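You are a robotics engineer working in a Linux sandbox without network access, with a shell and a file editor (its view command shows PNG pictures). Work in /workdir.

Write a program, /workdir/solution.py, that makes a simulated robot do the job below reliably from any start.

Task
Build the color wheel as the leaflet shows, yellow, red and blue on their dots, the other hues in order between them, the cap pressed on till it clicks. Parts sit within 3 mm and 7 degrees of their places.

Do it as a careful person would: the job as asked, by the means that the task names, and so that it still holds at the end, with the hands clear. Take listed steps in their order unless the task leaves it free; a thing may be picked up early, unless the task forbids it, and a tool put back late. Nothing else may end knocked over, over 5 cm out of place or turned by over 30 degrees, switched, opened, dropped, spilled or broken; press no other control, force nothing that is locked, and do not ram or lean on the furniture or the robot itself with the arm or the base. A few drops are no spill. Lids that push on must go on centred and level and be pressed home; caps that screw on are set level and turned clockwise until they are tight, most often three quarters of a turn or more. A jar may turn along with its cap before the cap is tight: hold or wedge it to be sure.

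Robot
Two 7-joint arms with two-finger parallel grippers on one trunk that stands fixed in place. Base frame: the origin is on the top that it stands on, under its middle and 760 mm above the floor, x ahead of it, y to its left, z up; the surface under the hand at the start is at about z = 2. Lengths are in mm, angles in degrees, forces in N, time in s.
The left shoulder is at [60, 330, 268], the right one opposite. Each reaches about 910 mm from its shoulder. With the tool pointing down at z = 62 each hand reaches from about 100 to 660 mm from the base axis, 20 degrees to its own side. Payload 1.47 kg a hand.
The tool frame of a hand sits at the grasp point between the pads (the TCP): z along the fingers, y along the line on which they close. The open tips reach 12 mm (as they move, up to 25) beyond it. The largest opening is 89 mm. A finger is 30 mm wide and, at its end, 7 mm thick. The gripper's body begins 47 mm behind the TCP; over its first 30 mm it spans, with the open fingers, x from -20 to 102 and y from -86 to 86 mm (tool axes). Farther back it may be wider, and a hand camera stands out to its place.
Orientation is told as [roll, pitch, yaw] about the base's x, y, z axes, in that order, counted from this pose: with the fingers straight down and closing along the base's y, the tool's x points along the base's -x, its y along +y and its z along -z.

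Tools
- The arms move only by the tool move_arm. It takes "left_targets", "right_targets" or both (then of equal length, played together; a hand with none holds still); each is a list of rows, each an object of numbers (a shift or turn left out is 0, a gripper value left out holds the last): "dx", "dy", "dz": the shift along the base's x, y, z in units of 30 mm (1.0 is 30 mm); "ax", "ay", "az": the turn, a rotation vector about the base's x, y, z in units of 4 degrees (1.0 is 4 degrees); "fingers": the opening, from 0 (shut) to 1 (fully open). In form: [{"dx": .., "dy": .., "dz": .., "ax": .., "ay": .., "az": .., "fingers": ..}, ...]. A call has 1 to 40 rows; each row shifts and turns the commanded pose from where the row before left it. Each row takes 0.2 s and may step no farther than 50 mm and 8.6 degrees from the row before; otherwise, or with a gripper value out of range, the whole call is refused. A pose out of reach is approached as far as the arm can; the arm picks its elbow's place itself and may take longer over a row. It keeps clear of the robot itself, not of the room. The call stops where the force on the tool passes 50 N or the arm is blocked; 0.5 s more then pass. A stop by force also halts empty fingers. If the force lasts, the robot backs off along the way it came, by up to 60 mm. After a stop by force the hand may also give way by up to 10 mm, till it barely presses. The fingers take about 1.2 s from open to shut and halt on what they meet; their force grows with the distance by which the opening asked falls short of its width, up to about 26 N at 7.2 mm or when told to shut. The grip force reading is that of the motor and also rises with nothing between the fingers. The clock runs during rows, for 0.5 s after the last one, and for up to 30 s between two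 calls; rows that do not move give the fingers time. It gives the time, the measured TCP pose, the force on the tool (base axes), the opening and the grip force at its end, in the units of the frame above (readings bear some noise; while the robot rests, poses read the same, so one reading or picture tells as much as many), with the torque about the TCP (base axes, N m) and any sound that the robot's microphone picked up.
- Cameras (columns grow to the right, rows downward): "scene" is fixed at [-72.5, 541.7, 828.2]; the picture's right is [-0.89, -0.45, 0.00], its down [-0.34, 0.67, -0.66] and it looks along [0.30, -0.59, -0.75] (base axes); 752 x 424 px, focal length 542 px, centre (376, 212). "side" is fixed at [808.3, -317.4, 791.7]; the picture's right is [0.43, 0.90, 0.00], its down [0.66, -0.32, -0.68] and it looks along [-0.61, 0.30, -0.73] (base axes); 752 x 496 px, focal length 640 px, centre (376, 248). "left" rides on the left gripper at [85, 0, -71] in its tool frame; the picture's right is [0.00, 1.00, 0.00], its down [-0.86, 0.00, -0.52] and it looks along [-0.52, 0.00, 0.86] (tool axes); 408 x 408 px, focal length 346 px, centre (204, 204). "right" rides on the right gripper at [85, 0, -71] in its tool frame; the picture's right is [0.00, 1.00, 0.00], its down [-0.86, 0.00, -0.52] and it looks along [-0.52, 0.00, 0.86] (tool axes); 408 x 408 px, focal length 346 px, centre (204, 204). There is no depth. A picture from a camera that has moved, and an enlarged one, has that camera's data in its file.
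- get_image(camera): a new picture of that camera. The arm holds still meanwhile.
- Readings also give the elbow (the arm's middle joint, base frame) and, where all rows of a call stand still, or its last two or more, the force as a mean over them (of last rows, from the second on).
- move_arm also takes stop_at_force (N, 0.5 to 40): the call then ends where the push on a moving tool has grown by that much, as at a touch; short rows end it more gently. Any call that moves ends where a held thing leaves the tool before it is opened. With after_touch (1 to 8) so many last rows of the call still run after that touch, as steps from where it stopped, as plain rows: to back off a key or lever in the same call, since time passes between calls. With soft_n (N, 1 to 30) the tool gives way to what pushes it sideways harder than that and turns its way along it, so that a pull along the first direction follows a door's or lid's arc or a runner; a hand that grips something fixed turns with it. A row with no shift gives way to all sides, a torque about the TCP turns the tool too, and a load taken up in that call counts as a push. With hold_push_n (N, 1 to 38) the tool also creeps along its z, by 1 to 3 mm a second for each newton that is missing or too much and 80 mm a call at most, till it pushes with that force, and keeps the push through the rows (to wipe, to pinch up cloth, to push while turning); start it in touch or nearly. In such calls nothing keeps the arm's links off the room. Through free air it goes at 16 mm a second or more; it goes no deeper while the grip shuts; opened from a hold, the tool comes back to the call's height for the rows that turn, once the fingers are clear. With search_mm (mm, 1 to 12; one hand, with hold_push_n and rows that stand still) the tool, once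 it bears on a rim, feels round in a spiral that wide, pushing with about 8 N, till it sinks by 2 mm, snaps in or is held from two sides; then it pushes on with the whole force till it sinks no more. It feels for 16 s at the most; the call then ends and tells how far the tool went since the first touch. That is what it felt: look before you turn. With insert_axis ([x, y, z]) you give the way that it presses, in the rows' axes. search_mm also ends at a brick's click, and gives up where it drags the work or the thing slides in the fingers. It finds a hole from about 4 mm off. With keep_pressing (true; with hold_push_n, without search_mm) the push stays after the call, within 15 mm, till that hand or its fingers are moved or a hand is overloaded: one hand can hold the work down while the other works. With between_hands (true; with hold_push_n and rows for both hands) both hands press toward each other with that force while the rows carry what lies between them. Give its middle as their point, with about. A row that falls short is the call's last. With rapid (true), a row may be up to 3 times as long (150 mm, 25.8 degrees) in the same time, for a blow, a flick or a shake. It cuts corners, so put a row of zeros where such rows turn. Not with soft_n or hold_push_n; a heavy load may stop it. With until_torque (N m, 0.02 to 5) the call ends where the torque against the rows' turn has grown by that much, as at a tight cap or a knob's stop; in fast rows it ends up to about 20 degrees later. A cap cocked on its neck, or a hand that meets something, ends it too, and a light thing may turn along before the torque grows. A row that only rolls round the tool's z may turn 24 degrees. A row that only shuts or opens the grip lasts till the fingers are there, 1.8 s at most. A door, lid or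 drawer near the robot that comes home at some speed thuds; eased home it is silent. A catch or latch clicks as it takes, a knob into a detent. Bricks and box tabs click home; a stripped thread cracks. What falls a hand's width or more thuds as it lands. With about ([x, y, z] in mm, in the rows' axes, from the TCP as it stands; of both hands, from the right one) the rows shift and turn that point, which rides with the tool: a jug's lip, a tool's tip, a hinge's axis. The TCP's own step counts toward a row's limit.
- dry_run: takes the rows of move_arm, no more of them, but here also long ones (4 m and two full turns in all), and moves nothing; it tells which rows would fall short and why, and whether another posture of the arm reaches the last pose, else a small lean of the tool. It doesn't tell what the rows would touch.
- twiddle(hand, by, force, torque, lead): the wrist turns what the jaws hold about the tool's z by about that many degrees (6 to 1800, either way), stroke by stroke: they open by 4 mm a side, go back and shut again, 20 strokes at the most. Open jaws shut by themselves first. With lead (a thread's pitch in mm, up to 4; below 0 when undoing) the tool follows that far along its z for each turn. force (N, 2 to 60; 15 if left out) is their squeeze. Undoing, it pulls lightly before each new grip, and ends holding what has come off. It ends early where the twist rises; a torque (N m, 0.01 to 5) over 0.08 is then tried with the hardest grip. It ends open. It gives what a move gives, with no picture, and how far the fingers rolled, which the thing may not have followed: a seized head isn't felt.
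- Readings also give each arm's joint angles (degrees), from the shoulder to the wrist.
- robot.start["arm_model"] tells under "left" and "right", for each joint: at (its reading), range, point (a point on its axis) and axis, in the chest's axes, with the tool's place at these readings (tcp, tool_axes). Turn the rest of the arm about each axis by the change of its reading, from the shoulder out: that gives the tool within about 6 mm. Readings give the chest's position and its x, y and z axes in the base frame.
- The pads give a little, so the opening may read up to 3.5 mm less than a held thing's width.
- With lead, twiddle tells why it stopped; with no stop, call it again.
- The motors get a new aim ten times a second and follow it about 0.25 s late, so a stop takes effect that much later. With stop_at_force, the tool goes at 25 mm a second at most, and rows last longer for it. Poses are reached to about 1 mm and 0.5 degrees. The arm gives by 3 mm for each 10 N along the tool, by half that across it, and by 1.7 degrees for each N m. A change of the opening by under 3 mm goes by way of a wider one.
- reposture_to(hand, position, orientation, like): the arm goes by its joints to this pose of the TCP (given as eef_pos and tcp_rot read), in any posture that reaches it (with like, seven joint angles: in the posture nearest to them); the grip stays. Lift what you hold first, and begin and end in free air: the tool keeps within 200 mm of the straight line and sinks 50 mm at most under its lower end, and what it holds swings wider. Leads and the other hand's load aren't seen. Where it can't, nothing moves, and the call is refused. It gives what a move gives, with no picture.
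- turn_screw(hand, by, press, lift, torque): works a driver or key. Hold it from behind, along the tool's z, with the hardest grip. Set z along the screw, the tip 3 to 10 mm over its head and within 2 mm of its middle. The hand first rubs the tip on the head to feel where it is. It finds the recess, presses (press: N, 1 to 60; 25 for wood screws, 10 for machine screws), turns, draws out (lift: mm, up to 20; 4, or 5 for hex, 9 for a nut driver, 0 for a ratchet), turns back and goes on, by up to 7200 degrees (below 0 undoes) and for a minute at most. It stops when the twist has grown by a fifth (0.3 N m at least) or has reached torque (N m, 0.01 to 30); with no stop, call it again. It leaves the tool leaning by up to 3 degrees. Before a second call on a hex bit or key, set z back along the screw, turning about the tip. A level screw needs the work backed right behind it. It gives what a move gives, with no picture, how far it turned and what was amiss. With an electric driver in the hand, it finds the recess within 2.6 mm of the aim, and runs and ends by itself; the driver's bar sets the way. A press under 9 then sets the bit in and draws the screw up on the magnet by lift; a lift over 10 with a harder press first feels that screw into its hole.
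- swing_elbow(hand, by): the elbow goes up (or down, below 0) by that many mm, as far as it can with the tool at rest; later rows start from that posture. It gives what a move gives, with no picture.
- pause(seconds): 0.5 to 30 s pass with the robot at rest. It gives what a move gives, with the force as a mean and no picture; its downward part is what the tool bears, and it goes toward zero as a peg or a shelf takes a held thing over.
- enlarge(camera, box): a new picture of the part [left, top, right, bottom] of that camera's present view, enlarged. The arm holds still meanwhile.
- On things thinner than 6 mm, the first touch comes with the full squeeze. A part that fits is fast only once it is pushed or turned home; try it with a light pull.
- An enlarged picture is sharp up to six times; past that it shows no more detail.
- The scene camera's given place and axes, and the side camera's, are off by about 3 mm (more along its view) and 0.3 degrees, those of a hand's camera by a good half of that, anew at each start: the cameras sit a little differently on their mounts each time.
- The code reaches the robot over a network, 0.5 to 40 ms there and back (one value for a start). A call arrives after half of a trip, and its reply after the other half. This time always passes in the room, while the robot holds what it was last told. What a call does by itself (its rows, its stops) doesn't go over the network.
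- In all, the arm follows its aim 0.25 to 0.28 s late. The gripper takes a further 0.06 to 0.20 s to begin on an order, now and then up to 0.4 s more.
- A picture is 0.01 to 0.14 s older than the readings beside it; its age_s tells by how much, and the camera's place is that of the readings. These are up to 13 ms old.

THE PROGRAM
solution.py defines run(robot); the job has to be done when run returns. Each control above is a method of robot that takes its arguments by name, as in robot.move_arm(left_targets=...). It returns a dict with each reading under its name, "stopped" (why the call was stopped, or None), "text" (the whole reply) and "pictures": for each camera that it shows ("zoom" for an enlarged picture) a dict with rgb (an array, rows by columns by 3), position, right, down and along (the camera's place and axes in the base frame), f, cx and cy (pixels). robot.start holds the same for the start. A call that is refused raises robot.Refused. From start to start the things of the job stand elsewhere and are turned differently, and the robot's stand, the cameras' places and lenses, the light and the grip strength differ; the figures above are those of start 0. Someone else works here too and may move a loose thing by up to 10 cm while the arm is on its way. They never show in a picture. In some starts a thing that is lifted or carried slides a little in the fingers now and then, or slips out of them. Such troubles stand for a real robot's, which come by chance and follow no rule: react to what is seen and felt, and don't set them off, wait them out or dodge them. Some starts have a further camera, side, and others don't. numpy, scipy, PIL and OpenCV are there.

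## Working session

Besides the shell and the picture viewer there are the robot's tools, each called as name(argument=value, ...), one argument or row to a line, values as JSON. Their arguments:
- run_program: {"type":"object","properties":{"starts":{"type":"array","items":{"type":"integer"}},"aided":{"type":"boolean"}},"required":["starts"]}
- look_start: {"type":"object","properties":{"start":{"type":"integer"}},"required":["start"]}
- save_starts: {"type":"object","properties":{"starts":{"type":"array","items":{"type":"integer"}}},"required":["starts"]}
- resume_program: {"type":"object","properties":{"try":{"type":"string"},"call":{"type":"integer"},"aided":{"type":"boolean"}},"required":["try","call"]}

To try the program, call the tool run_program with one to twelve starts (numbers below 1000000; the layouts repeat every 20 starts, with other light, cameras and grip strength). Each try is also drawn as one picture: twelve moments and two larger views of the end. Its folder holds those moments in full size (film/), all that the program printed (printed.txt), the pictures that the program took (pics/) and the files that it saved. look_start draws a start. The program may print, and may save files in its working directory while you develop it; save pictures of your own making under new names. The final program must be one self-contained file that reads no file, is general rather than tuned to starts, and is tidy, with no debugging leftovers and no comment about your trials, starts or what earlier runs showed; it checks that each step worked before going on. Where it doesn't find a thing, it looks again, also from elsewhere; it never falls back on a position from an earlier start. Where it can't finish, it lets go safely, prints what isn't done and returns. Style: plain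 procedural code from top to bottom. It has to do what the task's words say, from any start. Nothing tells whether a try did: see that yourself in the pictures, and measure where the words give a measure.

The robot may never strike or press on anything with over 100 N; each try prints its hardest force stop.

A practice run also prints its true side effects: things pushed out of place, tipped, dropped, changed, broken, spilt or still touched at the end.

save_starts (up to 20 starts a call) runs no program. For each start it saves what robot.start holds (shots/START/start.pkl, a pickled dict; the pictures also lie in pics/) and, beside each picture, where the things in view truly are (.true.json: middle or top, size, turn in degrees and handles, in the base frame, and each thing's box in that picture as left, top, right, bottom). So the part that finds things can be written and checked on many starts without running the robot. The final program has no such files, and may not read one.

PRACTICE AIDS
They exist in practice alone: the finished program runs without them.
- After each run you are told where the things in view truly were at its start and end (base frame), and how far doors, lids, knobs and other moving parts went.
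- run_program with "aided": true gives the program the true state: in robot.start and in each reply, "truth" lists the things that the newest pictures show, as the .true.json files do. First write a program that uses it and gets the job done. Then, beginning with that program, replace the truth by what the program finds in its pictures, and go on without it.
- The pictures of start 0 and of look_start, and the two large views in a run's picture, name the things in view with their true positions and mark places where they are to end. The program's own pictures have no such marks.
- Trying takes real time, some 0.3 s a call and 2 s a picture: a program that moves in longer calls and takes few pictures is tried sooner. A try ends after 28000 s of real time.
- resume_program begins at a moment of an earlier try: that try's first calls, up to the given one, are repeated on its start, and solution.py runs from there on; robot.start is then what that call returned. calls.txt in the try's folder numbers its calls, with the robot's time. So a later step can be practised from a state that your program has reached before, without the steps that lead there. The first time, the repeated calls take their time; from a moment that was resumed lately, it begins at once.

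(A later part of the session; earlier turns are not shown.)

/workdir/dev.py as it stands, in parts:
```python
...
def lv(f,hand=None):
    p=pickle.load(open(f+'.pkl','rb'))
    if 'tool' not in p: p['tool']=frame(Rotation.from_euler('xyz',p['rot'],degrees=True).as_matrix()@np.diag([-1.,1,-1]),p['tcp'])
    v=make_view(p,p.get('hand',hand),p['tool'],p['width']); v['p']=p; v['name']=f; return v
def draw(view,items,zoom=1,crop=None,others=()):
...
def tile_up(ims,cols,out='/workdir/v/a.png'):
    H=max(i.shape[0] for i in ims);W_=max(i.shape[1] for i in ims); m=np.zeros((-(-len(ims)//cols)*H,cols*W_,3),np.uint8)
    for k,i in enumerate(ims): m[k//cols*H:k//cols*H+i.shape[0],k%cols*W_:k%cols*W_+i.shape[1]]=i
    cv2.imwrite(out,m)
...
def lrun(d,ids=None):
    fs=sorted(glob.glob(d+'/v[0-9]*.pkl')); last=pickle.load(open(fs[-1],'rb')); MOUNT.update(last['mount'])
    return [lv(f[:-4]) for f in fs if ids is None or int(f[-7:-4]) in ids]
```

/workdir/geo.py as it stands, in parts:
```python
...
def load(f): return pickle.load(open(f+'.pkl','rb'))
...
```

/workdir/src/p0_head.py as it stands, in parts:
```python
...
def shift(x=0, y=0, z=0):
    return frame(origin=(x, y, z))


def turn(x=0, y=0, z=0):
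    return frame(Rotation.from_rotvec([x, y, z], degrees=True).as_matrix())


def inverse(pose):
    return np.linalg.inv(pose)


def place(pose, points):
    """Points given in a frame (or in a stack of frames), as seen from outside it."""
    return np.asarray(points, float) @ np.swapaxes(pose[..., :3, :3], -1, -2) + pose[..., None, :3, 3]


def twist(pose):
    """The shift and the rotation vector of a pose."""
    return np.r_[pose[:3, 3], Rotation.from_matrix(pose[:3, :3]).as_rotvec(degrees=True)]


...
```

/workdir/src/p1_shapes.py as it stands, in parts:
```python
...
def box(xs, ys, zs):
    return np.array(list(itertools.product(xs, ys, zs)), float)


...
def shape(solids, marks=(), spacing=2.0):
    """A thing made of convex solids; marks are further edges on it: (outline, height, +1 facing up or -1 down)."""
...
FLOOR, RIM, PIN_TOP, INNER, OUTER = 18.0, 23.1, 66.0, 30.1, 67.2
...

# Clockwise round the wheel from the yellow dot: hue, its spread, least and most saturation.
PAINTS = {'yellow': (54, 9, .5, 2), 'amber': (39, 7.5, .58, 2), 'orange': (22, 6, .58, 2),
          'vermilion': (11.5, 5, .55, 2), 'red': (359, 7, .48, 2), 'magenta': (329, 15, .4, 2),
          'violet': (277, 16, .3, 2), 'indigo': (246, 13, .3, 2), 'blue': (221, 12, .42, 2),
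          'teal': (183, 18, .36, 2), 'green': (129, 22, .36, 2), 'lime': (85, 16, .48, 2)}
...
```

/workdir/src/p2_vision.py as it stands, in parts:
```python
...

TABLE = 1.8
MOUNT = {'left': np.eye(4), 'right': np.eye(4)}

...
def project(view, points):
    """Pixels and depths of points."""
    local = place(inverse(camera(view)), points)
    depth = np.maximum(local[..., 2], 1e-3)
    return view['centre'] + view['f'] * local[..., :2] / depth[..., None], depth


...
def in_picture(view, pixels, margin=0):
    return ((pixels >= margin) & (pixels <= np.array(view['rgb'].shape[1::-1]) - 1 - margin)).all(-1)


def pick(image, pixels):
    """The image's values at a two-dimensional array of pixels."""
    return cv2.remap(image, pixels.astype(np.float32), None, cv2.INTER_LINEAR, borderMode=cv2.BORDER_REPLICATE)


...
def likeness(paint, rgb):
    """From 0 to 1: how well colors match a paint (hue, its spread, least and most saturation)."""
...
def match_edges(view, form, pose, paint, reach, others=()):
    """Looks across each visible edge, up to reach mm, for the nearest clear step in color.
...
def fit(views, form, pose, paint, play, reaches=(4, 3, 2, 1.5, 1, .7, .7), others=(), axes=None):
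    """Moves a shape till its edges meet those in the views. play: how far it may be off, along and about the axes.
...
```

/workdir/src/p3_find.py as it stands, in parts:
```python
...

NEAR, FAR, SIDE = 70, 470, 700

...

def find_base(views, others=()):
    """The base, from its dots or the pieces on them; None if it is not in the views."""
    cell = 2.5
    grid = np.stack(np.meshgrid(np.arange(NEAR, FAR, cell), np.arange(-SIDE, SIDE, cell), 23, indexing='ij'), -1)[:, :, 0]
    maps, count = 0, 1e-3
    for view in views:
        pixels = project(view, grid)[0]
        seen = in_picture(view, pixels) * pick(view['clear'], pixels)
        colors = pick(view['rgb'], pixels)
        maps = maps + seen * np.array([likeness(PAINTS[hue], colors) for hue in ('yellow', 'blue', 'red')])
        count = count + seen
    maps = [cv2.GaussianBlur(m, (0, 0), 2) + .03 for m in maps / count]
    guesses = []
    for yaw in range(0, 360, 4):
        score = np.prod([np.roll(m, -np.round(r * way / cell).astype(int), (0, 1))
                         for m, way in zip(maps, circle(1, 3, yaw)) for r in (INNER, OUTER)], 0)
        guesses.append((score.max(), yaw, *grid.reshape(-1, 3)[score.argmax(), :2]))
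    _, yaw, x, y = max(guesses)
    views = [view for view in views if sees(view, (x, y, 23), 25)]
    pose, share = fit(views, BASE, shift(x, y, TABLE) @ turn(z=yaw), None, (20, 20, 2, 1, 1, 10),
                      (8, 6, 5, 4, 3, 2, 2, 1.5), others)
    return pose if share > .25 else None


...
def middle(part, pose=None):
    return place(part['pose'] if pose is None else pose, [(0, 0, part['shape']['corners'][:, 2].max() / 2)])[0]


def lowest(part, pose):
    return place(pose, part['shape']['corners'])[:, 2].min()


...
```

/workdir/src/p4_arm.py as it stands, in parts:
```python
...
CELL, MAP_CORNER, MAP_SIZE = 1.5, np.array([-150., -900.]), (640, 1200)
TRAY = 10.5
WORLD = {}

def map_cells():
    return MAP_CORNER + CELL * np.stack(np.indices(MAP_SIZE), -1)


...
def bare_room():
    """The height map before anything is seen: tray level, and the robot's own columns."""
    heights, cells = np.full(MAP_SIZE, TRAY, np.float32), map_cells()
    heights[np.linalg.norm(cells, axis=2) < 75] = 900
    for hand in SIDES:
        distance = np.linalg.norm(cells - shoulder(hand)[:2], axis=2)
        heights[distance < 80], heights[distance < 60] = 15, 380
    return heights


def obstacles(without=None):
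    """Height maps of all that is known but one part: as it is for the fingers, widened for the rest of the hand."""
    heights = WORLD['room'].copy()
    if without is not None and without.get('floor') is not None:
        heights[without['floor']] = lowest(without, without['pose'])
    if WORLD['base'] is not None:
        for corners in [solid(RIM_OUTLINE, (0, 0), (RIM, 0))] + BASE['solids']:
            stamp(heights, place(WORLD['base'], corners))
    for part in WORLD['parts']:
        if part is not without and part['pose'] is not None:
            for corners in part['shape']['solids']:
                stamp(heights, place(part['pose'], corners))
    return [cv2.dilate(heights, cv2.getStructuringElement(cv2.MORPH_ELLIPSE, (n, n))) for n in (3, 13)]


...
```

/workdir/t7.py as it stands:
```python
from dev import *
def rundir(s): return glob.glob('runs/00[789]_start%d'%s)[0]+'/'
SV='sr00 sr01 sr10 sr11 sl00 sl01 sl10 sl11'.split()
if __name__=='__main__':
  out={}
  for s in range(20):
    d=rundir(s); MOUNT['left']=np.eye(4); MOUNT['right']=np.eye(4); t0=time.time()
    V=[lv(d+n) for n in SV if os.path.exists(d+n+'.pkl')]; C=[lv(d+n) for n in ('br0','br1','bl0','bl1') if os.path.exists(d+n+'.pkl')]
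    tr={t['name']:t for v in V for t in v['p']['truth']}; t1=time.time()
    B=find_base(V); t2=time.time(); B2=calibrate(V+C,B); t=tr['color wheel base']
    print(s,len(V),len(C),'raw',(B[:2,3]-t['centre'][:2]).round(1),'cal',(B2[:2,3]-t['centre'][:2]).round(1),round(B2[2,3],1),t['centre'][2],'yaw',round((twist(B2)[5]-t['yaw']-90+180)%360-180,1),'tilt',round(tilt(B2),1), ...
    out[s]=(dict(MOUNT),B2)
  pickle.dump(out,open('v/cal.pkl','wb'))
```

View /workdir/start0/pics/000_scene.png

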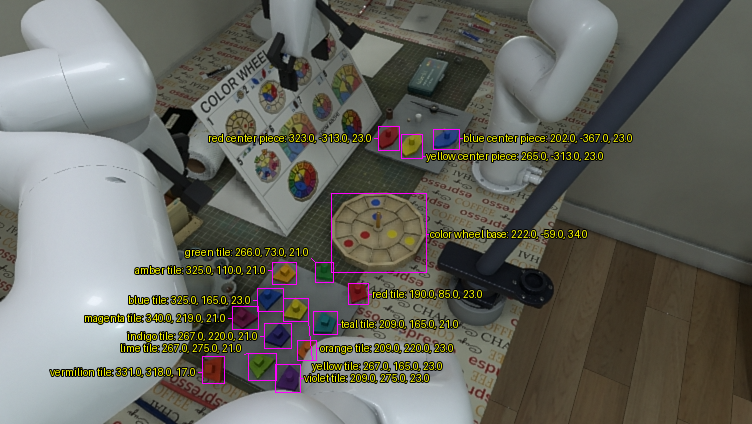

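View /workdir/v/a.png

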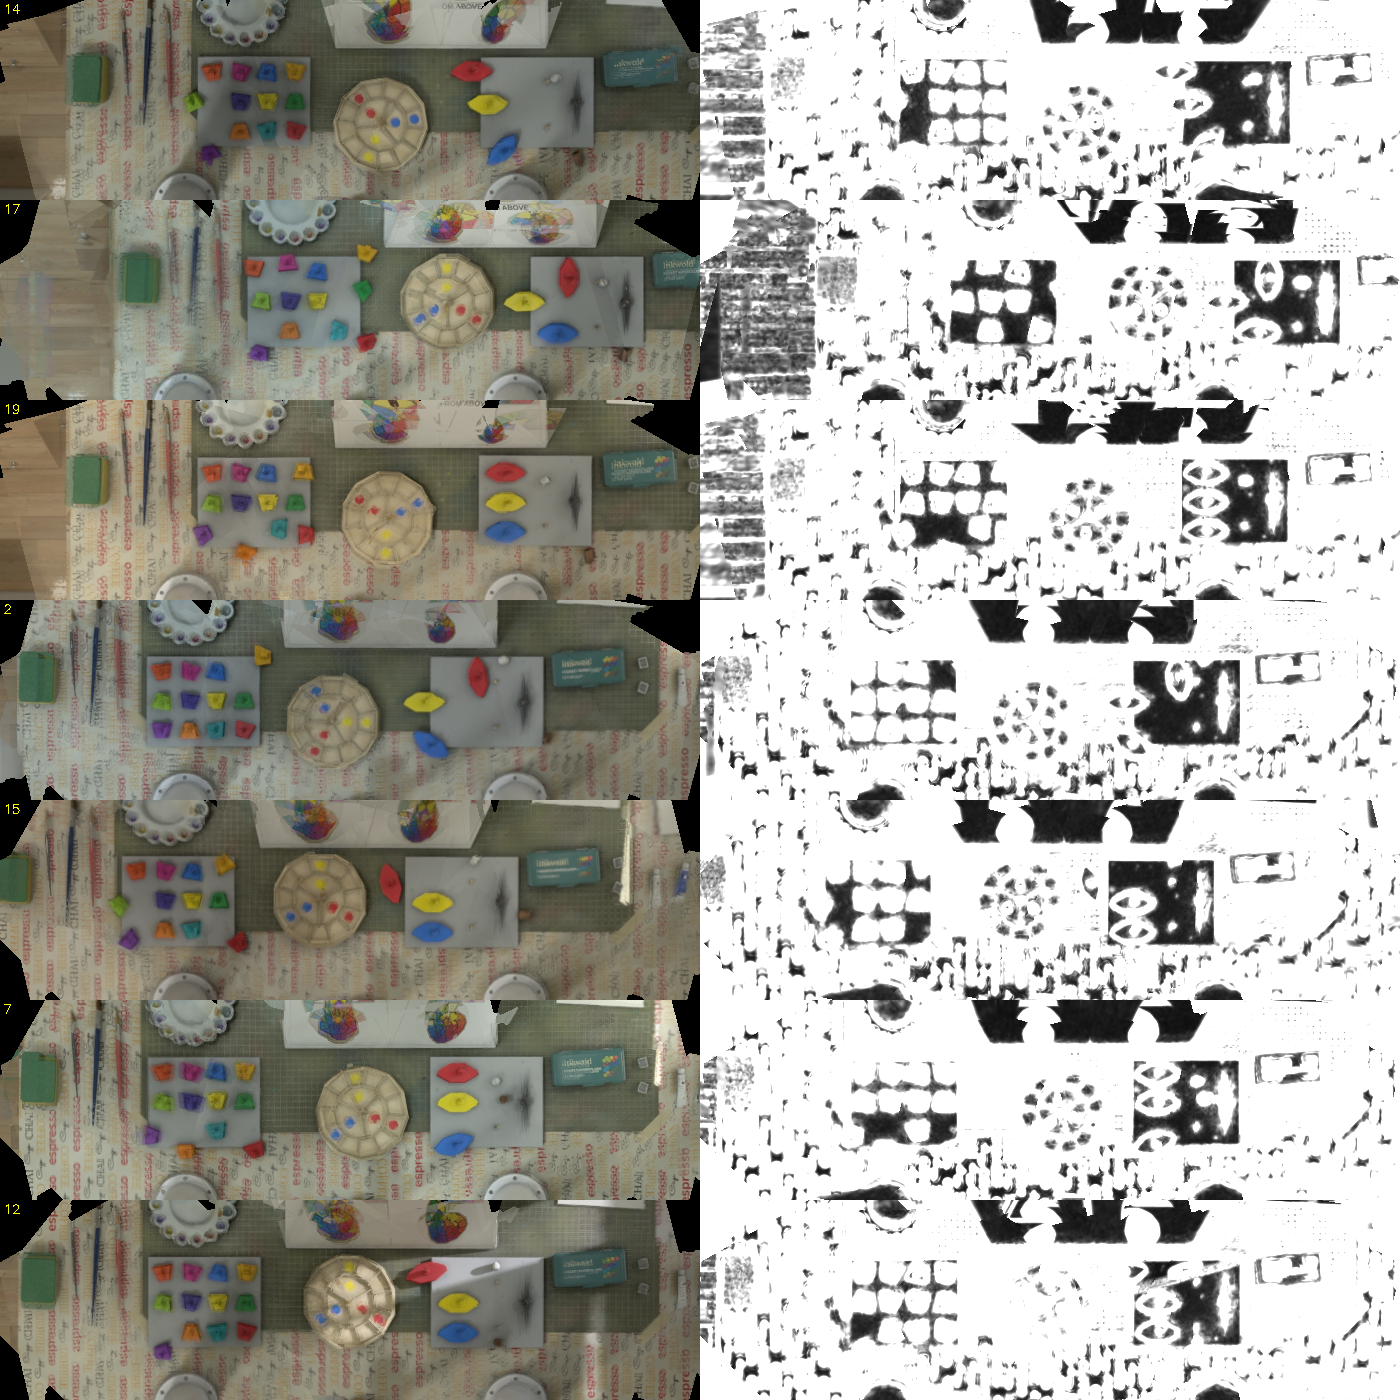

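```bash
cd /workdir
python - <<'E'
import json,glob
for s in (0,2,14):
    for f in glob.glob(f'shots/{s}/pics/*scene*.true.json'):
        d=json.load(open(f)); d=d if isinstance(d,list) else d.get('things',d)
        print(s,[ (t['name'],t.get('centre'),t['size'],t.get('yaw')) for t in d if 'tile' not in t['name'] and 'piece' not in t['name']])
E
cat > t11.py <<'E'
from dev import *
import warnings; warnings.simplefilter('ignore')
def top_view(views, z, cell=2.):
    grid = np.stack(np.meshgrid(np.arange(NEAR, FAR, cell), np.arange(-SIDE, SIDE, cell), z, indexing='ij'), -1)[:, :, 0]
    colors, rough = [], []
    for view in views:
        pixels = project(view, grid)[0]
        seen = np.where(in_picture(view, pixels, 2) & (pick(view['clear'], pixels) > .9), 1, np.nan)
        shade = np.log(view['rgb'] + .05)
        grain = cv2.GaussianBlur(np.abs(shade - cv2.GaussianBlur(shade, (0, 0), 2.5)).mean(2), (0, 0), 1.5)
        colors.append(pick(view['rgb'], pixels) * seen[..., None]); rough.append(pick(grain, pixels) * seen)
    return grid, np.nan_to_num(np.nanmedian(colors,0)).astype(np.float32), np.nan_to_num(np.nanmin(rough,0),nan=1)
TS=shape([box((-89,89),(-113,113),(-8,0))],spacing=5)
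ims=[]
for s in (14,17,19,2,15,7,12):
    V=lrun('runs/012_start%d'%s)[:12]
    g,c,r=top_view(V,10)
    sat=cv2.cvtColor(c,cv2.COLOR_RGB2HSV)[...,1]
    thr=np.quantile(r,.06)*1.6
    ev=np.where(r<thr,1,np.where(cv2.dilate(sat,np.ones((5,5)))>.5,.3,-.5)).astype(np.float32)
    sc=cv2.boxFilter(ev,-1,(113,89),borderType=cv2.BORDER_CONSTANT,normalize=False)*2-cv2.boxFilter(np.maximum(ev,0),-1,(125,101),borderType=cv2.BORDER_CONSTANT,normalize=False)
    im=np.ascontiguousarray((255*np.clip(c,0,1)**.7).astype(np.uint8)[:,:,::-1]); out=[]
    for side in (1,-1):
        k=np.where(g[...,1]*side>0,sc,-1e9).argmax(); p=g.reshape(-1,3)[k]
        pose,sh=fit(V,TS,shift(*p),None,(15,15,.3,.1,.1,3),(8,6,4,3,2,1.5))
        out.append((p[:2],pose[:2,3].round(1),round(twist(pose)[5],1),round(sh,2)))
        q=place(pose,[(-89,-113,0),(89,-113,0),(89,113,0),(-89,113,0)]); cv2.polylines(im,[np.c_[(q[:,1]+SIDE)/2,(q[:,0]-NEAR)/2].round().astype(np.int32)],True,(0,0,255))
        # per side offsets
        offs={}
        for v in V:
            m=match_edges(v,TS,pose,None,3)
            if m:
                for P,o,f,st in zip(*m[:4]):
                    l=place(inverse(pose),[P])[0]
                    if l[2]>-.1 and st>.4: offs.setdefault((int(l[0]/88.9),int(l[1]/112.9)),[]).append(f*np.sign(o[:2]@(P-pose[:3,3])[:2]))
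        out.append({k:round(float(np.median(v)),1) for k,v in offs.items()})
    g0,c0,r0=top_view(V,TABLE); L=np.log(c0.mean(2)+.03); st=np.roll(L,-2,0)-np.roll(L,2,0)
    band=np.abs(g0[0,:,1])<250; prof=np.quantile(st[:-3,band],.5,axis=1); foot=g0[prof.argmax(),0,0]
    print(s,out,'foot',foot,np.sort(prof)[-6:].round(2))
    ims+=[im[::-1,::-1],cv2.cvtColor(((ev[::-1,::-1]+.5)*170).astype(np.uint8),cv2.COLOR_GRAY2BGR)]
tile_up(ims,2)
E
OMP_NUM_THREADS=1 python t11.py | sed 's/np.float64//g; s/array//g'
```

```text
0 [('color wheel base', [222.0, -59.0, 34.0], [179.0, 179.0, 65.0], 90.0)]
2 [('color wheel base', [225.0, 35.0, 34.0], [179.0, 179.0, 65.0], 179.0)]
14 [('color wheel base', [220.0, -60.0, 34.0], [179.0, 179.0, 65.0], 70.0)]
14 [(([468.,   2.]), ([466.1,   2.2]), (-0.5), (0.46)), {(0, -1): -0.0, (-1, 0): 0.4, (0, 1): 0.1, (1, 0): -0.2}, (([468., -84.]), ([465.4, -83.5]), (-0.2), (0.56)), {(0, -1): 0.1, (-1, 0): 2.4, (0, 1): 1.9, (1, 0): 0.1}] foot 378.0 [0.14 0.3  0.42 0.65 0.78 0.85]
17 [(([272.,  86.]), ([267.9,  88.7]), (-0.2), (0.49)), {(0, -1): 0.3, (1, 0): 0.5, (-1, 0): 0.6, (0, 1): 2.7}, (([ 468., -192.]), ([ 466.3, -192.1]), (-0.1), (0.47)), {(0, -1): -0.2, (-1, 0): 1.6, (0, 1): -0.6, (1, 0): 2.0}] foot 382.0 [0.09 0.1  0.1  0.11 0.12 0.21]
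19 [(([364., 686.]), ([366. , 682.3]), (-0.1), (0.59)), {(0, -1): 0.2, (-1, 0): -0.1}, (([468., -90.]), ([464.9, -89. ]), (0.2), (0.46)), {(0, -1): -0.5, (-1, 0): 1.3, (0, 1): -0.1}] foot 378.0 [0.15 0.18 0.32 0.44 0.6  0.66]
2 [(([468.,  10.]), ([466.5,  10.9]), (-0.1), (0.49)), {(-1, 0): 2.3, (0, -1): -0.2, (0, 1): 0.0, (1, 0): 0.5}, (([ 468., -122.]), ([ 465.8, -122. ]), (-0.5), (0.49)), {(0, -1): -1.1, (-1, 0): 1.8, (0, 1): 0.2, (1, 0): 0.3}] foot 380.0 [0.14 0.21 0.48 0.66 0.79 0.86]
15 [(([468.,   2.]), ([466.5,   0.9]), (-0.1), (0.49)), {(0, -1): 0.5, (-1, 0): 2.5, (0, 1): -0.0, (1, 0): 0.6}, (([ 468., -128.]), ([ 466.1, -128.3]), (-0.3), (0.49)), {(0, -1): 0.3, (-1, 0): 2.7, (0, 1): 0.0, (1, 0): 0.5}] foot 380.0 [0.15 0.3  0.5  0.71 0.85 0.92]
7 [(([468.,  12.]), ([465.7,  13.6]), (0.3), (0.4)), {(0, -1): -0.1, (-1, 0): 2.1, (0, 1): 0.3, (1, 0): 0.9}, (([ 468., -170.]), ([ 466.4, -170.1]), (0.0), (0.43)), {(0, -1): -0.3, (-1, 0): 2.5, (0, 1): -0.1, (1, 0): 1.4}] foot 380.0 [0.11 0.23 0.48 0.67 0.73 0.91]
12 [(([468.,  14.]), ([465.1,  16. ]), (-0.0), (0.5)), {(0, -1): -0.7, (-1, 0): 2.2, (0, 1): 1.9, (1, 0): -0.1}, (([468., -34.]), ([465. , -34.8]), (0.1), (0.48)), {(0, -1): 0.6, (-1, 0): 2.2, (0, 1): -0.0, (1, 0): 0.4}] foot 378.0 [0.11 0.19 0.74 0.76 0.82 0.92]
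```

```bash
cd /workdir && cat > t11.py <<'E'
from dev import *
def top_view(views, z):
    grid = np.stack(np.meshgrid(np.arange(NEAR, FAR, 2.), np.arange(-SIDE, SIDE, 2.), z, indexing='ij'), -1)[:, :, 0]
    colors, count = 0, 1e-3
    for view in views:
        pixels = project(view, grid)[0]
        seen = (in_picture(view, pixels, 2) * pick(view['clear'], pixels))[..., None]
        colors, count = colors + seen * pick(view['rgb'], pixels), count + seen
    return grid, (colors / count).astype(np.float32)
def steps(colors, axis, length):
    shade = np.log(colors + .05)
    return cv2.blur(np.roll(shade, -2, axis) - np.roll(shade, 2, axis), (length, 1) if axis == 0 else (1, length))
TS=shape([box((-89,89),(-113,113),(-8,0))],spacing=5)
ims=[]
import t7
for s in [14,17,19,2,15,7,12]+[100+i for i in range(20)]:
    if s<100: V=lrun('runs/012_start%d'%s)[:12]
    else:
        cal=pickle.load(open('v/cal.pkl','rb')); MOUNT.update(cal[s-100][0]); V=[lv(t7.rundir(s-100)+n) for n in t7.SV]
    g,c=top_view(V,TABLE); rise=steps(c,0,150).mean(2); rise[:130]=0; rise[-3:]=0; foot=g.reshape(-1,3)[rise.argmax(),0]
    g,c=top_view(V,10)
    def side(axis,length):
        ch=steps(c,axis,length); return np.sqrt(np.linalg.norm(ch-.7*ch.mean(2,keepdims=True),axis=2))
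    a,b=side(0,113),side(1,89)
    sc=np.roll(a,44,0)+np.roll(a,-44,0)+np.roll(b,56,1)+np.roll(b,-56,1)
    sc-=8*cv2.blur(np.minimum(np.abs(cv2.Laplacian(np.log(c.mean(2)+.05),-1)),.1),(105,81))
    sc[(g[...,0]>foot-95)|(g[...,0]<NEAR+95)]=-9
    im=np.ascontiguousarray((255*np.clip(c,0,1)**.7).astype(np.uint8)[:,:,::-1]); out=[]
    for k in range(3):
        p=g.reshape(-1,3)[sc.argmax()]; top=sc.max(); sc[np.abs(g[...,1]-p[1])<226]=-9
        if k==2: out.append(round(top,2)); break
        pose,sh=fit(V,TS,shift(*p),None,(15,15,.3,.1,.1,3),(6,4,3,2,1.5))
        out.append((round(top,2),pose[:2,3].round(1),round(twist(pose)[5],1),round(sh,2)))
        q=place(pose,[(-89,-113,0),(89,-113,0),(89,113,0),(-89,113,0)]); cv2.polylines(im,[np.c_[(q[:,1]+SIDE)/2,(q[:,0]-NEAR)/2].round().astype(np.int32)],True,(0,0,255))
        offs={}
        for v in V:
            m=match_edges(v,TS,pose,None,3)
            if m:
                for P,o,f,st in zip(*m[:4]):
                    l=place(inverse(pose),[P])[0]
                    if l[2]>-.1 and st>.4: offs.setdefault((int(l[0]/88.9),int(l[1]/112.9)),[]).append(f*np.sign(o[:2]@(P-pose[:3,3])[:2]))
        if s<100: out.append([round(float(np.median(v)),1) for k,v in sorted(offs.items())])
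    print(s,out,'foot',foot,round(rise.max(),2))
    ims+=[cv2.resize(im[::-1,::-1],None,fx=.6,fy=.6)]
tile_up(ims,3)
E
OMP_NUM_THREADS=1 python t11.py | sed 's/np.float[0-9]*//g; s/array//g; s/[()]//g'
```

```text
14 [2.08, [ 266.3, -372.9], -0.1, 0.62, [0.5, -0.1, 0.0, 0.6], 1.76, [268.3, 193.6], -0.3, 0.59, [0.9, -0.2, -0.9, 0.5], 0.97] foot 378.0 0.94
17 [2.17, [ 267.2, -473.3], -0.1, 0.62, [0.3, -0.4, -0.2, 1.2], 1.74, [268. ,  93.2], 0.0, 0.6, [0.9, -0.5, -0.3, 0.6], 1.49] foot 376.0 0.92
19 [2.17, [ 269.8, -369.7], -0.2, 0.61, [0.3, -0.7, 0.1, 0.7], 1.81, [266.2, 193. ], -0.0, 0.61, [0.5, -0.4, -0.5, 0.7], 1.07] foot 376.0 0.77
2 [2.02, [ 267.9, -272.2], -0.0, 0.57, [1.1, 0.2, -0.4, 0.5], 1.75, [268.2, 294.5], -0.0, 0.61, [0.6, -0.1, -0.5, 0.4], 1.16] foot 380.0 0.87
15 [2.14, [ 267.4, -222.8], -0.1, 0.55, [1.6, -0.5, 0.3, 0.3], 1.7, [268.8, 344.2], -0.1, 0.63, [0.8, -0.4, -0.2, 0.3], 1.24] foot 380.0 0.82
7 [2.13, [ 267.5, -271.9], 0.0, 0.62, [0.4, -0.4, -0.5, 0.2], 1.94, [267.8, 293.8], -0.3, 0.56, [1.2, -0.1, -0.4, -0.6], 1.3] foot 380.0 0.93
12 [2.05, [ 266.7, -273.8], -0.0, 0.58, [1.2, -0.5, 0.1, 0.2], 1.73, [267.3, 291.9], 0.0, 0.66, [0.4, -0.4, -0.3, 0.7], 1.07] foot 378.0 0.85
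100 [2.22, [ 267.6, -373.4], -0.2, 0.61, 1.92, [222.2, 681. ], -0.4, 0.49, 1.58] foot 378.0 0.79
101 [2.06, [ 266.8, -273.4], -0.1, 0.69, 1.56, [270.2, 292.7], -0.2, 0.53, 1.43] foot 380.0 0.87
102 [2.07, [ 267.8, -272.7], -0.0, 0.61, 1.58, [268.9, 294.3], -0.3, 0.6, 1.33] foot 380.0 0.88
103 [1.98, [ 266.8, -223.3], -0.3, 0.56, 1.65, [226.6, 674.7], 0.7, 0.46, 1.59] foot 380.0 0.75
104 [1.86, [ 261.9, -364.7], -2.3, 0.55, 1.66, [268.2, 194.1], 0.0, 0.62, 1.44] foot 380.0 0.8
105 [2.08, [ 267.5, -273.3], 0.1, 0.68, 1.68, [229.3, 626.7], -0.1, 0.41, 1.64] foot 378.0 0.81
106 [2.0, [ 268. , -273.2], 0.0, 0.67, 1.65, [268. , 294.8], -0.1, 0.64, 1.4] foot 378.0 0.86
107 [2.03, [ 267.1, -272.7], -0.4, 0.5, 1.9, [266.5, 292.9], -0.0, 0.61, 1.58] foot 380.0 0.95
108 [1.95, [ 267.3, -273.8], -0.2, 0.66, 1.64, [267.7, 294.4], -0.3, 0.67, 1.6] foot 380.0 0.92
109 [1.52, [266. , 193.5], -0.2, 0.66, 1.38, [ 254.1, -348.6], -0.2, 0.39, 1.23] foot 380.0 0.75
110 [1.9, [229.4, 676.7], 0.1, 0.34, 1.83, [ 267. , -372.1], -0.4, 0.59, 1.72] foot 380.0 0.65
111 [1.74, [268.4, 242.8], -0.0, 0.6, 1.67, [215.4, 661.9], -0.5, 0.51, 1.43] foot 380.0 0.9
112 [2.03, [ 267.7, -272.6], 0.1, 0.6, 1.72, [220.9, 626.8], -0.5, 0.47, 1.69] foot 378.0 0.73
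113 [1.97, [ 262.5, -259.2], -1.2, 0.63, 1.63, [ 219.1, -687.8], 1.3, 0.47, 1.58] foot 378.0 0.69
114 [1.91, [ 266.9, -374.8], 0.0, 0.53, 1.72, [267.5, 193.5], -0.2, 0.58, 1.48] foot 378.0 0.85
115 [2.15, [ 268.6, -222.2], -0.1, 0.63, 1.7, [269.1, 345.2], -0.2, 0.55, 1.48] foot 380.0 0.86
116 [1.99, [ 267.1, -273.4], -0.1, 0.64, 1.64, [ 220.6, -687.3], 1.3, 0.47, 1.6] foot 378.0 0.88
117 [2.06, [ 267.4, -473.4], -0.3, 0.57, 1.76, [268.4,  93.9], -0.0, 0.57, 1.39] foot 376.0 0.86
118 [2.12, [ 267.8, -273. ], 0.1, 0.68, 1.57, [267.1, 309.4], 0.0, 0.52, 1.37] foot 380.0 0.91
119 [2.17, [ 270.4, -369. ], -0.5, 0.68, 1.77, [267. , 192.5], 0.4, 0.63, 1.61] foot 378.0 0.87
```

```bash
cd /workdir && cat > t12.py <<'E'
from dev import *
ims=[]
for s in (14,17,15):
    V=lrun('runs/012_start%d'%s)[:12]
    ims+= [cv2.resize(draw(v,[]),(272,272)) for v in V[1::2]] if s==15 else []
    if s!=15: continue
for n in ('scene','side'):
    im=cv2.imread('start0/pics/000_%s.png'%n); 
    if n=='side': cv2.imwrite('v/b.png',im)
tile_up(ims,6)
a=cv2.imread('v/a.png'); b=cv2.imread('v/b.png'); tile_up([a[:,:816],a[:,816:]],1); a=cv2.imread('v/a.png'); tile_up([a,b],2)
E
python t12.py
```

```text
(no output)
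```

View /workdir/v/a.png

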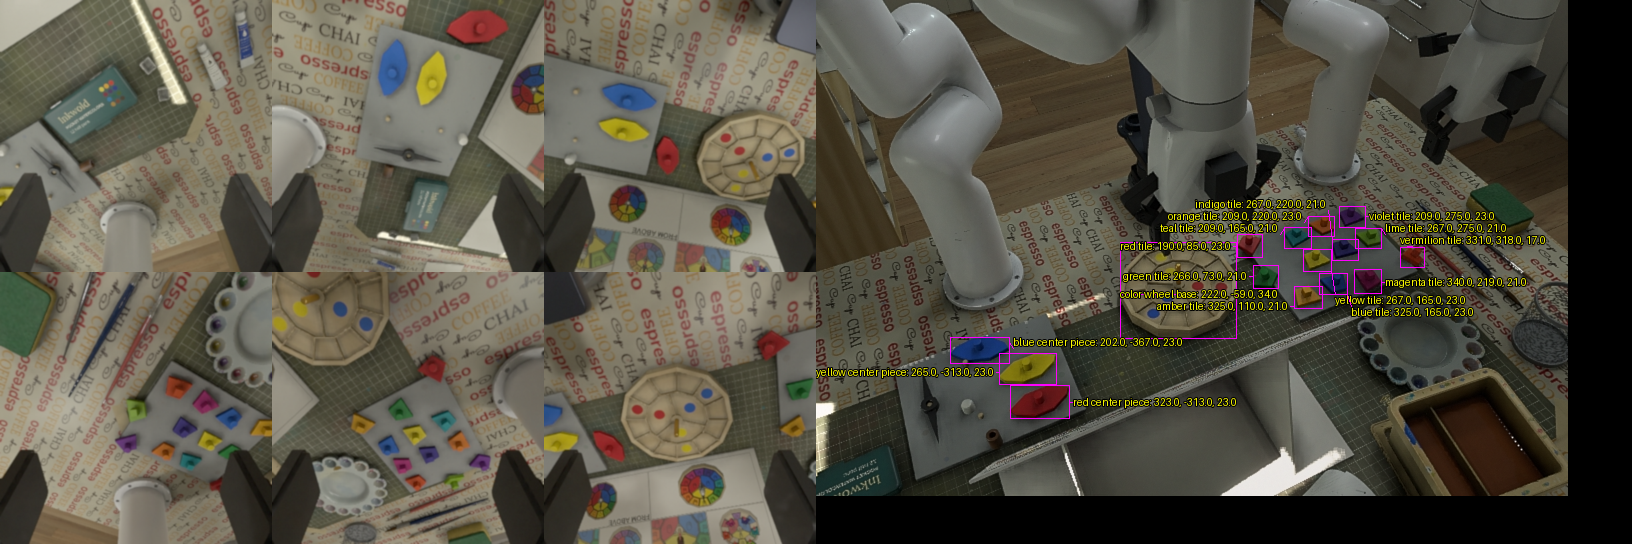

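```bash
cd /workdir && python - <<'E'
import re
s=open('src/p3_find.py').read()
s=s.replace('''def find_base(views, others=()):
    """The base, from its dots or the pieces on them; None if it is not in the views."""
    cell = 2.5
    grid = np.stack(np.meshgrid(np.arange(NEAR, FAR, cell), np.arange(-SIDE, SIDE, cell), 23, indexing='ij'), -1)[:, :, 0]
    maps, count = 0, 1e-3
    for view in views:
        pixels = project(view, grid)[0]
        seen = in_picture(view, pixels) * pick(view['clear'], pixels)
        colors = pick(view['rgb'], pixels)
        maps = maps + seen * np.array([likeness(PAINTS[hue], colors) for hue in ('yellow', 'blue', 'red')])
        count = count + seen
    maps = [cv2.GaussianBlur(m, (0, 0), 2) + .03 for m in maps / count]
    guesses = []
    for yaw in range(0, 360, 4):
        score = np.prod([np.roll(m, -np.round(r * way / cell).astype(int), (0, 1))
''','''def level_grid(z):
    return np.stack(np.meshgrid(np.arange(NEAR, FAR, PLAN), np.arange(-SIDE, SIDE, PLAN), z, indexing='ij'), -1)[:, :, 0]


def top_view(views, grid, images=None):
    """The mean of the views, or of other images of the same, on a grid of points; and where any of them sees it."""
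    total, count = 0, 1e-3
    for view, image in zip(views, images or [view['rgb'] for view in views]):
        pixels = project(view, grid)[0]
        seen = (in_picture(view, pixels, 2) * pick(view['clear'], pixels))[..., None]
        total, count = total + seen * pick(image, pixels), count + seen
    return (total / count).astype(np.float32), count[..., 0] > .5


def shade_steps(colors, axis, length):
    """The step in color along one axis of a top view, averaged over so many mm along the other."""
    shade, cells = np.log(colors + .05), int(length / PLAN)
    return cv2.blur(np.roll(shade, -2, axis) - np.roll(shade, 2, axis), (1, cells) if axis else (cells, 1))


def find_leaflet(views):
    """The bright foot of the leaflet: its x, and its least and greatest y."""
    grid = level_grid(TABLE)
    colors, seen = top_view(views, grid)
    usable = (cv2.erode(seen.astype(np.uint8), np.ones((7, 1), np.uint8), borderValue=0) > 0) & (grid[..., 0] > 300)
    rise = shade_steps(colors, 0, 60).mean(2) * usable
    row, column = np.unravel_index(cv2.blur(rise, (int(300 / PLAN), 1)).argmax(), rise.shape)
    along = rise[row - 3:row + 4].max(0)
    runs = np.cumsum(along < .3 * along[column])
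    ys = grid[0, runs == runs[column], 1]
    return grid[row, 0, 0], ys.min(), ys.max()


def find_trays(views, foot):
    """The poses of the two trays before the leaflet, as far as they are found."""
    half_x, half_y = (TRAY['corners'].max(0)[:2] / PLAN).astype(int)
    scores, spots, yaws = [], [], (0, -4, 4, -8, 8)
    for yaw in yaws:
        grid = place(turn(z=yaw), level_grid(TRAY_TOP) - (250, 0, 0)) + (250, 0, 0)
        colors, seen = top_view(views, grid)
        score = -8 * cv2.blur(np.minimum(np.abs(cv2.Laplacian(np.log(colors.mean(2) + .05), -1)), .1), (2 * half_y - 8, 2 * half_x - 8))
        for axis, half, other in ((0, half_x, half_y), (1, half_y, half_x)):
            step = shade_steps(colors, axis, 2 * other * PLAN)
            step = np.sqrt(np.linalg.norm(step - .7 * step.mean(2, keepdims=True), axis=2))
            score += np.roll(step, half, axis) + np.roll(step, -half, axis)
        whole = cv2.erode(seen.astype(np.uint8), np.ones((2 * half_x + 7, 2 * half_y + 7), np.uint8), borderValue=0)
        scores.append(np.where((whole > 0) & (grid[..., 0] < foot - 90), score, -np.inf))
        spots.append(grid)
    scores, spots, trays = np.array(scores), np.array(spots), []
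    for _ in range(2):
        best = np.unravel_index(scores.argmax(), scores.shape)
        pose, share = fit(views, TRAY, shift(*spots[best]) @ turn(z=yaws[best[0]]), None, (15, 15, .3, .1, .1, 3), (6, 4, 3, 2, 1.5))
        trays += [pose] if share > .35 else []
        scores[np.abs(spots[..., 1] - pose[1, 3]) < 300] = -np.inf
    return trays


def find_base(views, others=()):
    """The base, from its dots or the pieces on them; None if it is not in the views."""
    grid = level_grid(RIM)
    painted = [np.dstack([likeness(PAINTS[hue], view['rgb']) for hue in ('yellow', 'blue', 'red')]) for view in views]
    maps = cv2.GaussianBlur(top_view(views, grid, painted)[0], (0, 0), 2.5).transpose(2, 0, 1) + .03
    guesses = []
    for yaw in range(0, 360, 4):
        score = np.prod([np.roll(m, -np.round(r * way / PLAN).astype(int), (0, 1))
''')
s=s.replace("NEAR, FAR, SIDE = 70, 470, 700","NEAR, FAR, SIDE, PLAN = 50, 470, 700, 2.0")
open('src/p3_find.py','w').write(s)
s=open('src/p1_shapes.py').read()
s=s.replace('''
# Clockwise round''','''TRAY = shape([box((-89.7, 89.7), (-112.7, 112.7), (-8, 0))], spacing=5)

# Clockwise round''')
open('src/p1_shapes.py','w').write(s)
s=open('src/p2_vision.py').read()
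s=s.replace("TABLE = 1.8\n","TABLE, TRAY_TOP = 1.8, 10.0\n")
open('src/p2_vision.py','w').write(s)
s=open('src/p4_arm.py').read()
s=s.replace("TRAY = 10.5\n","").replace("np.full(MAP_SIZE, TRAY, np.float32)","np.full(MAP_SIZE, TABLE, np.float32)").replace("tray level, and","the table, and")
s=s.replace('''    if without is not None and without.get('floor') is not None:
        heights[without['floor']] = lowest(without, without['pose'])
''','''    if without is not None and without['pose'] is not None:
        heights[(heights == CLUTTER) & (np.linalg.norm(map_cells() - middle(without)[:2], axis=2) < 50)] = TABLE
''').replace("WORLD = {}","CLUTTER = 27\nWORLD = {}")
open('src/p4_arm.py','w').write(s)
E
cat > t11.py <<'E'
from dev import *
import t7
for s in [14,17,19,2,15,7,12]+[100+i for i in (0,3,4,5,9,10,11,12,13,16,18)]:
    if s<100: V=lrun('runs/012_start%d'%s)[:12]
    else:
        cal=pickle.load(open('v/cal.pkl','rb')); MOUNT.update(cal[s-100][0]); V=[lv(t7.rundir(s-100)+n) for n in t7.SV]
    t=time.time(); L=find_leaflet(V); T=find_trays(V,L[0]); b=find_base(V)
    print(s,np.array(L),[twist(p)[[0,1,5]].round(1) for p in T],twist(b)[[0,1,5]].round(),round(time.time()-t,1))
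E
OMP_NUM_THREADS=1 python t11.py | sed 's/np.float[0-9]*//g; s/array//g; s/[()]//g'
```

```text
14 [ 378. -404.   44.] [[ 266.3, -373.4,    0. ], [268.1, 193.4,  -0.3]] [221. -60. 159.] 2.5
17 [ 376. -500.  -64.] [[ 267.4, -473.4,   -0. ], [268.1,  93.2,  -0. ]] [ 269. -194.    1.] 2.1
19 [ 376. -398.   40.] [[ 269.8, -369.6,   -0.3], [265.8, 193. ,  -0.1]] [235. -73. 177.] 2.2
2 [ 380. -296.  150.] [[ 267.6, -272.4,   -0.1], [268.1, 294.4,   0. ]] [227.  36. -91.] 2.2
15 [ 380. -256.  198.] [[ 267.2, -222.7,   -0.1], [268.6, 344.4,  -0. ]] [268.  61.  -0.] 2.2
7 [ 380. -296.  146.] [[ 267.3, -272.3,    0.1], [267.6, 293.7,  -0. ]] [243. -22.  10.] 2.1
12 [ 378. -290.  138.] [[ 266.2, -274. ,   -0.1], [267.2, 291.8,   0.1]] [267.   1.  -0.] 2.1
100 [ 378. -398.   50.] [[ 267.4, -373.4,    0. ], [267.6, 193.7,  -0.1]] [ 222.  -59. -180.] 1.7
103 [ 380. -238.  196.] [[ 266.5, -223.3,   -0. ], [265.9, 341.4,   0.1]] [267.  60.   0.] 1.6
104 [ 380. -396.   50.] [[ 262.2, -364.4,   -3. ], [267.7, 194. ,  -0.1]] [266. -87.  -2.] 1.7
105 [ 378. -298.  152.] [[ 267. , -273.3,    0.1], [266.4, 294.5,   0.1]] [229.  40. -99.] 1.6
109 [ 380. -392.   46.] [[ 262.7, -348.9,   -3.9], [266. , 193.5,   0.2]] [241. -69. -89.] 1.6
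110 [ 380. -366.   58.] [[ 266.5, -372.1,   -0.3], [267.1, 193.3,  -0. ]] [267. -89.  -0.] 1.6
111 [ 380. -342.   94.] [[ 249.4, -310.3,   -5.2], [268.2, 243.4,   0. ]] [236. -32. -16.] 1.6
112 [ 378. -306.  156.] [[ 267.2, -272.8,    0.1], [266.1, 292.4,  -0. ]] [266.   2.  -0.] 1.6
113 [ 378. -298.  150.] [[ 262.2, -259.1,   -1.2], [268.3, 303.6,  -0.4]] [ 222.   21. -173.] 1.6
116 [ 378. -300.  148.] [[ 267.4, -273.6,   -0.1], [267.5, 294.4,  -0. ]] [ 234.   -7. -109.] 1.6
118 [ 380. -278.  150.] [[ 268.2, -273.2,    0.1], [266.6, 309.2,   0.1]] [ 223.   -6. -112.] 1.6
```

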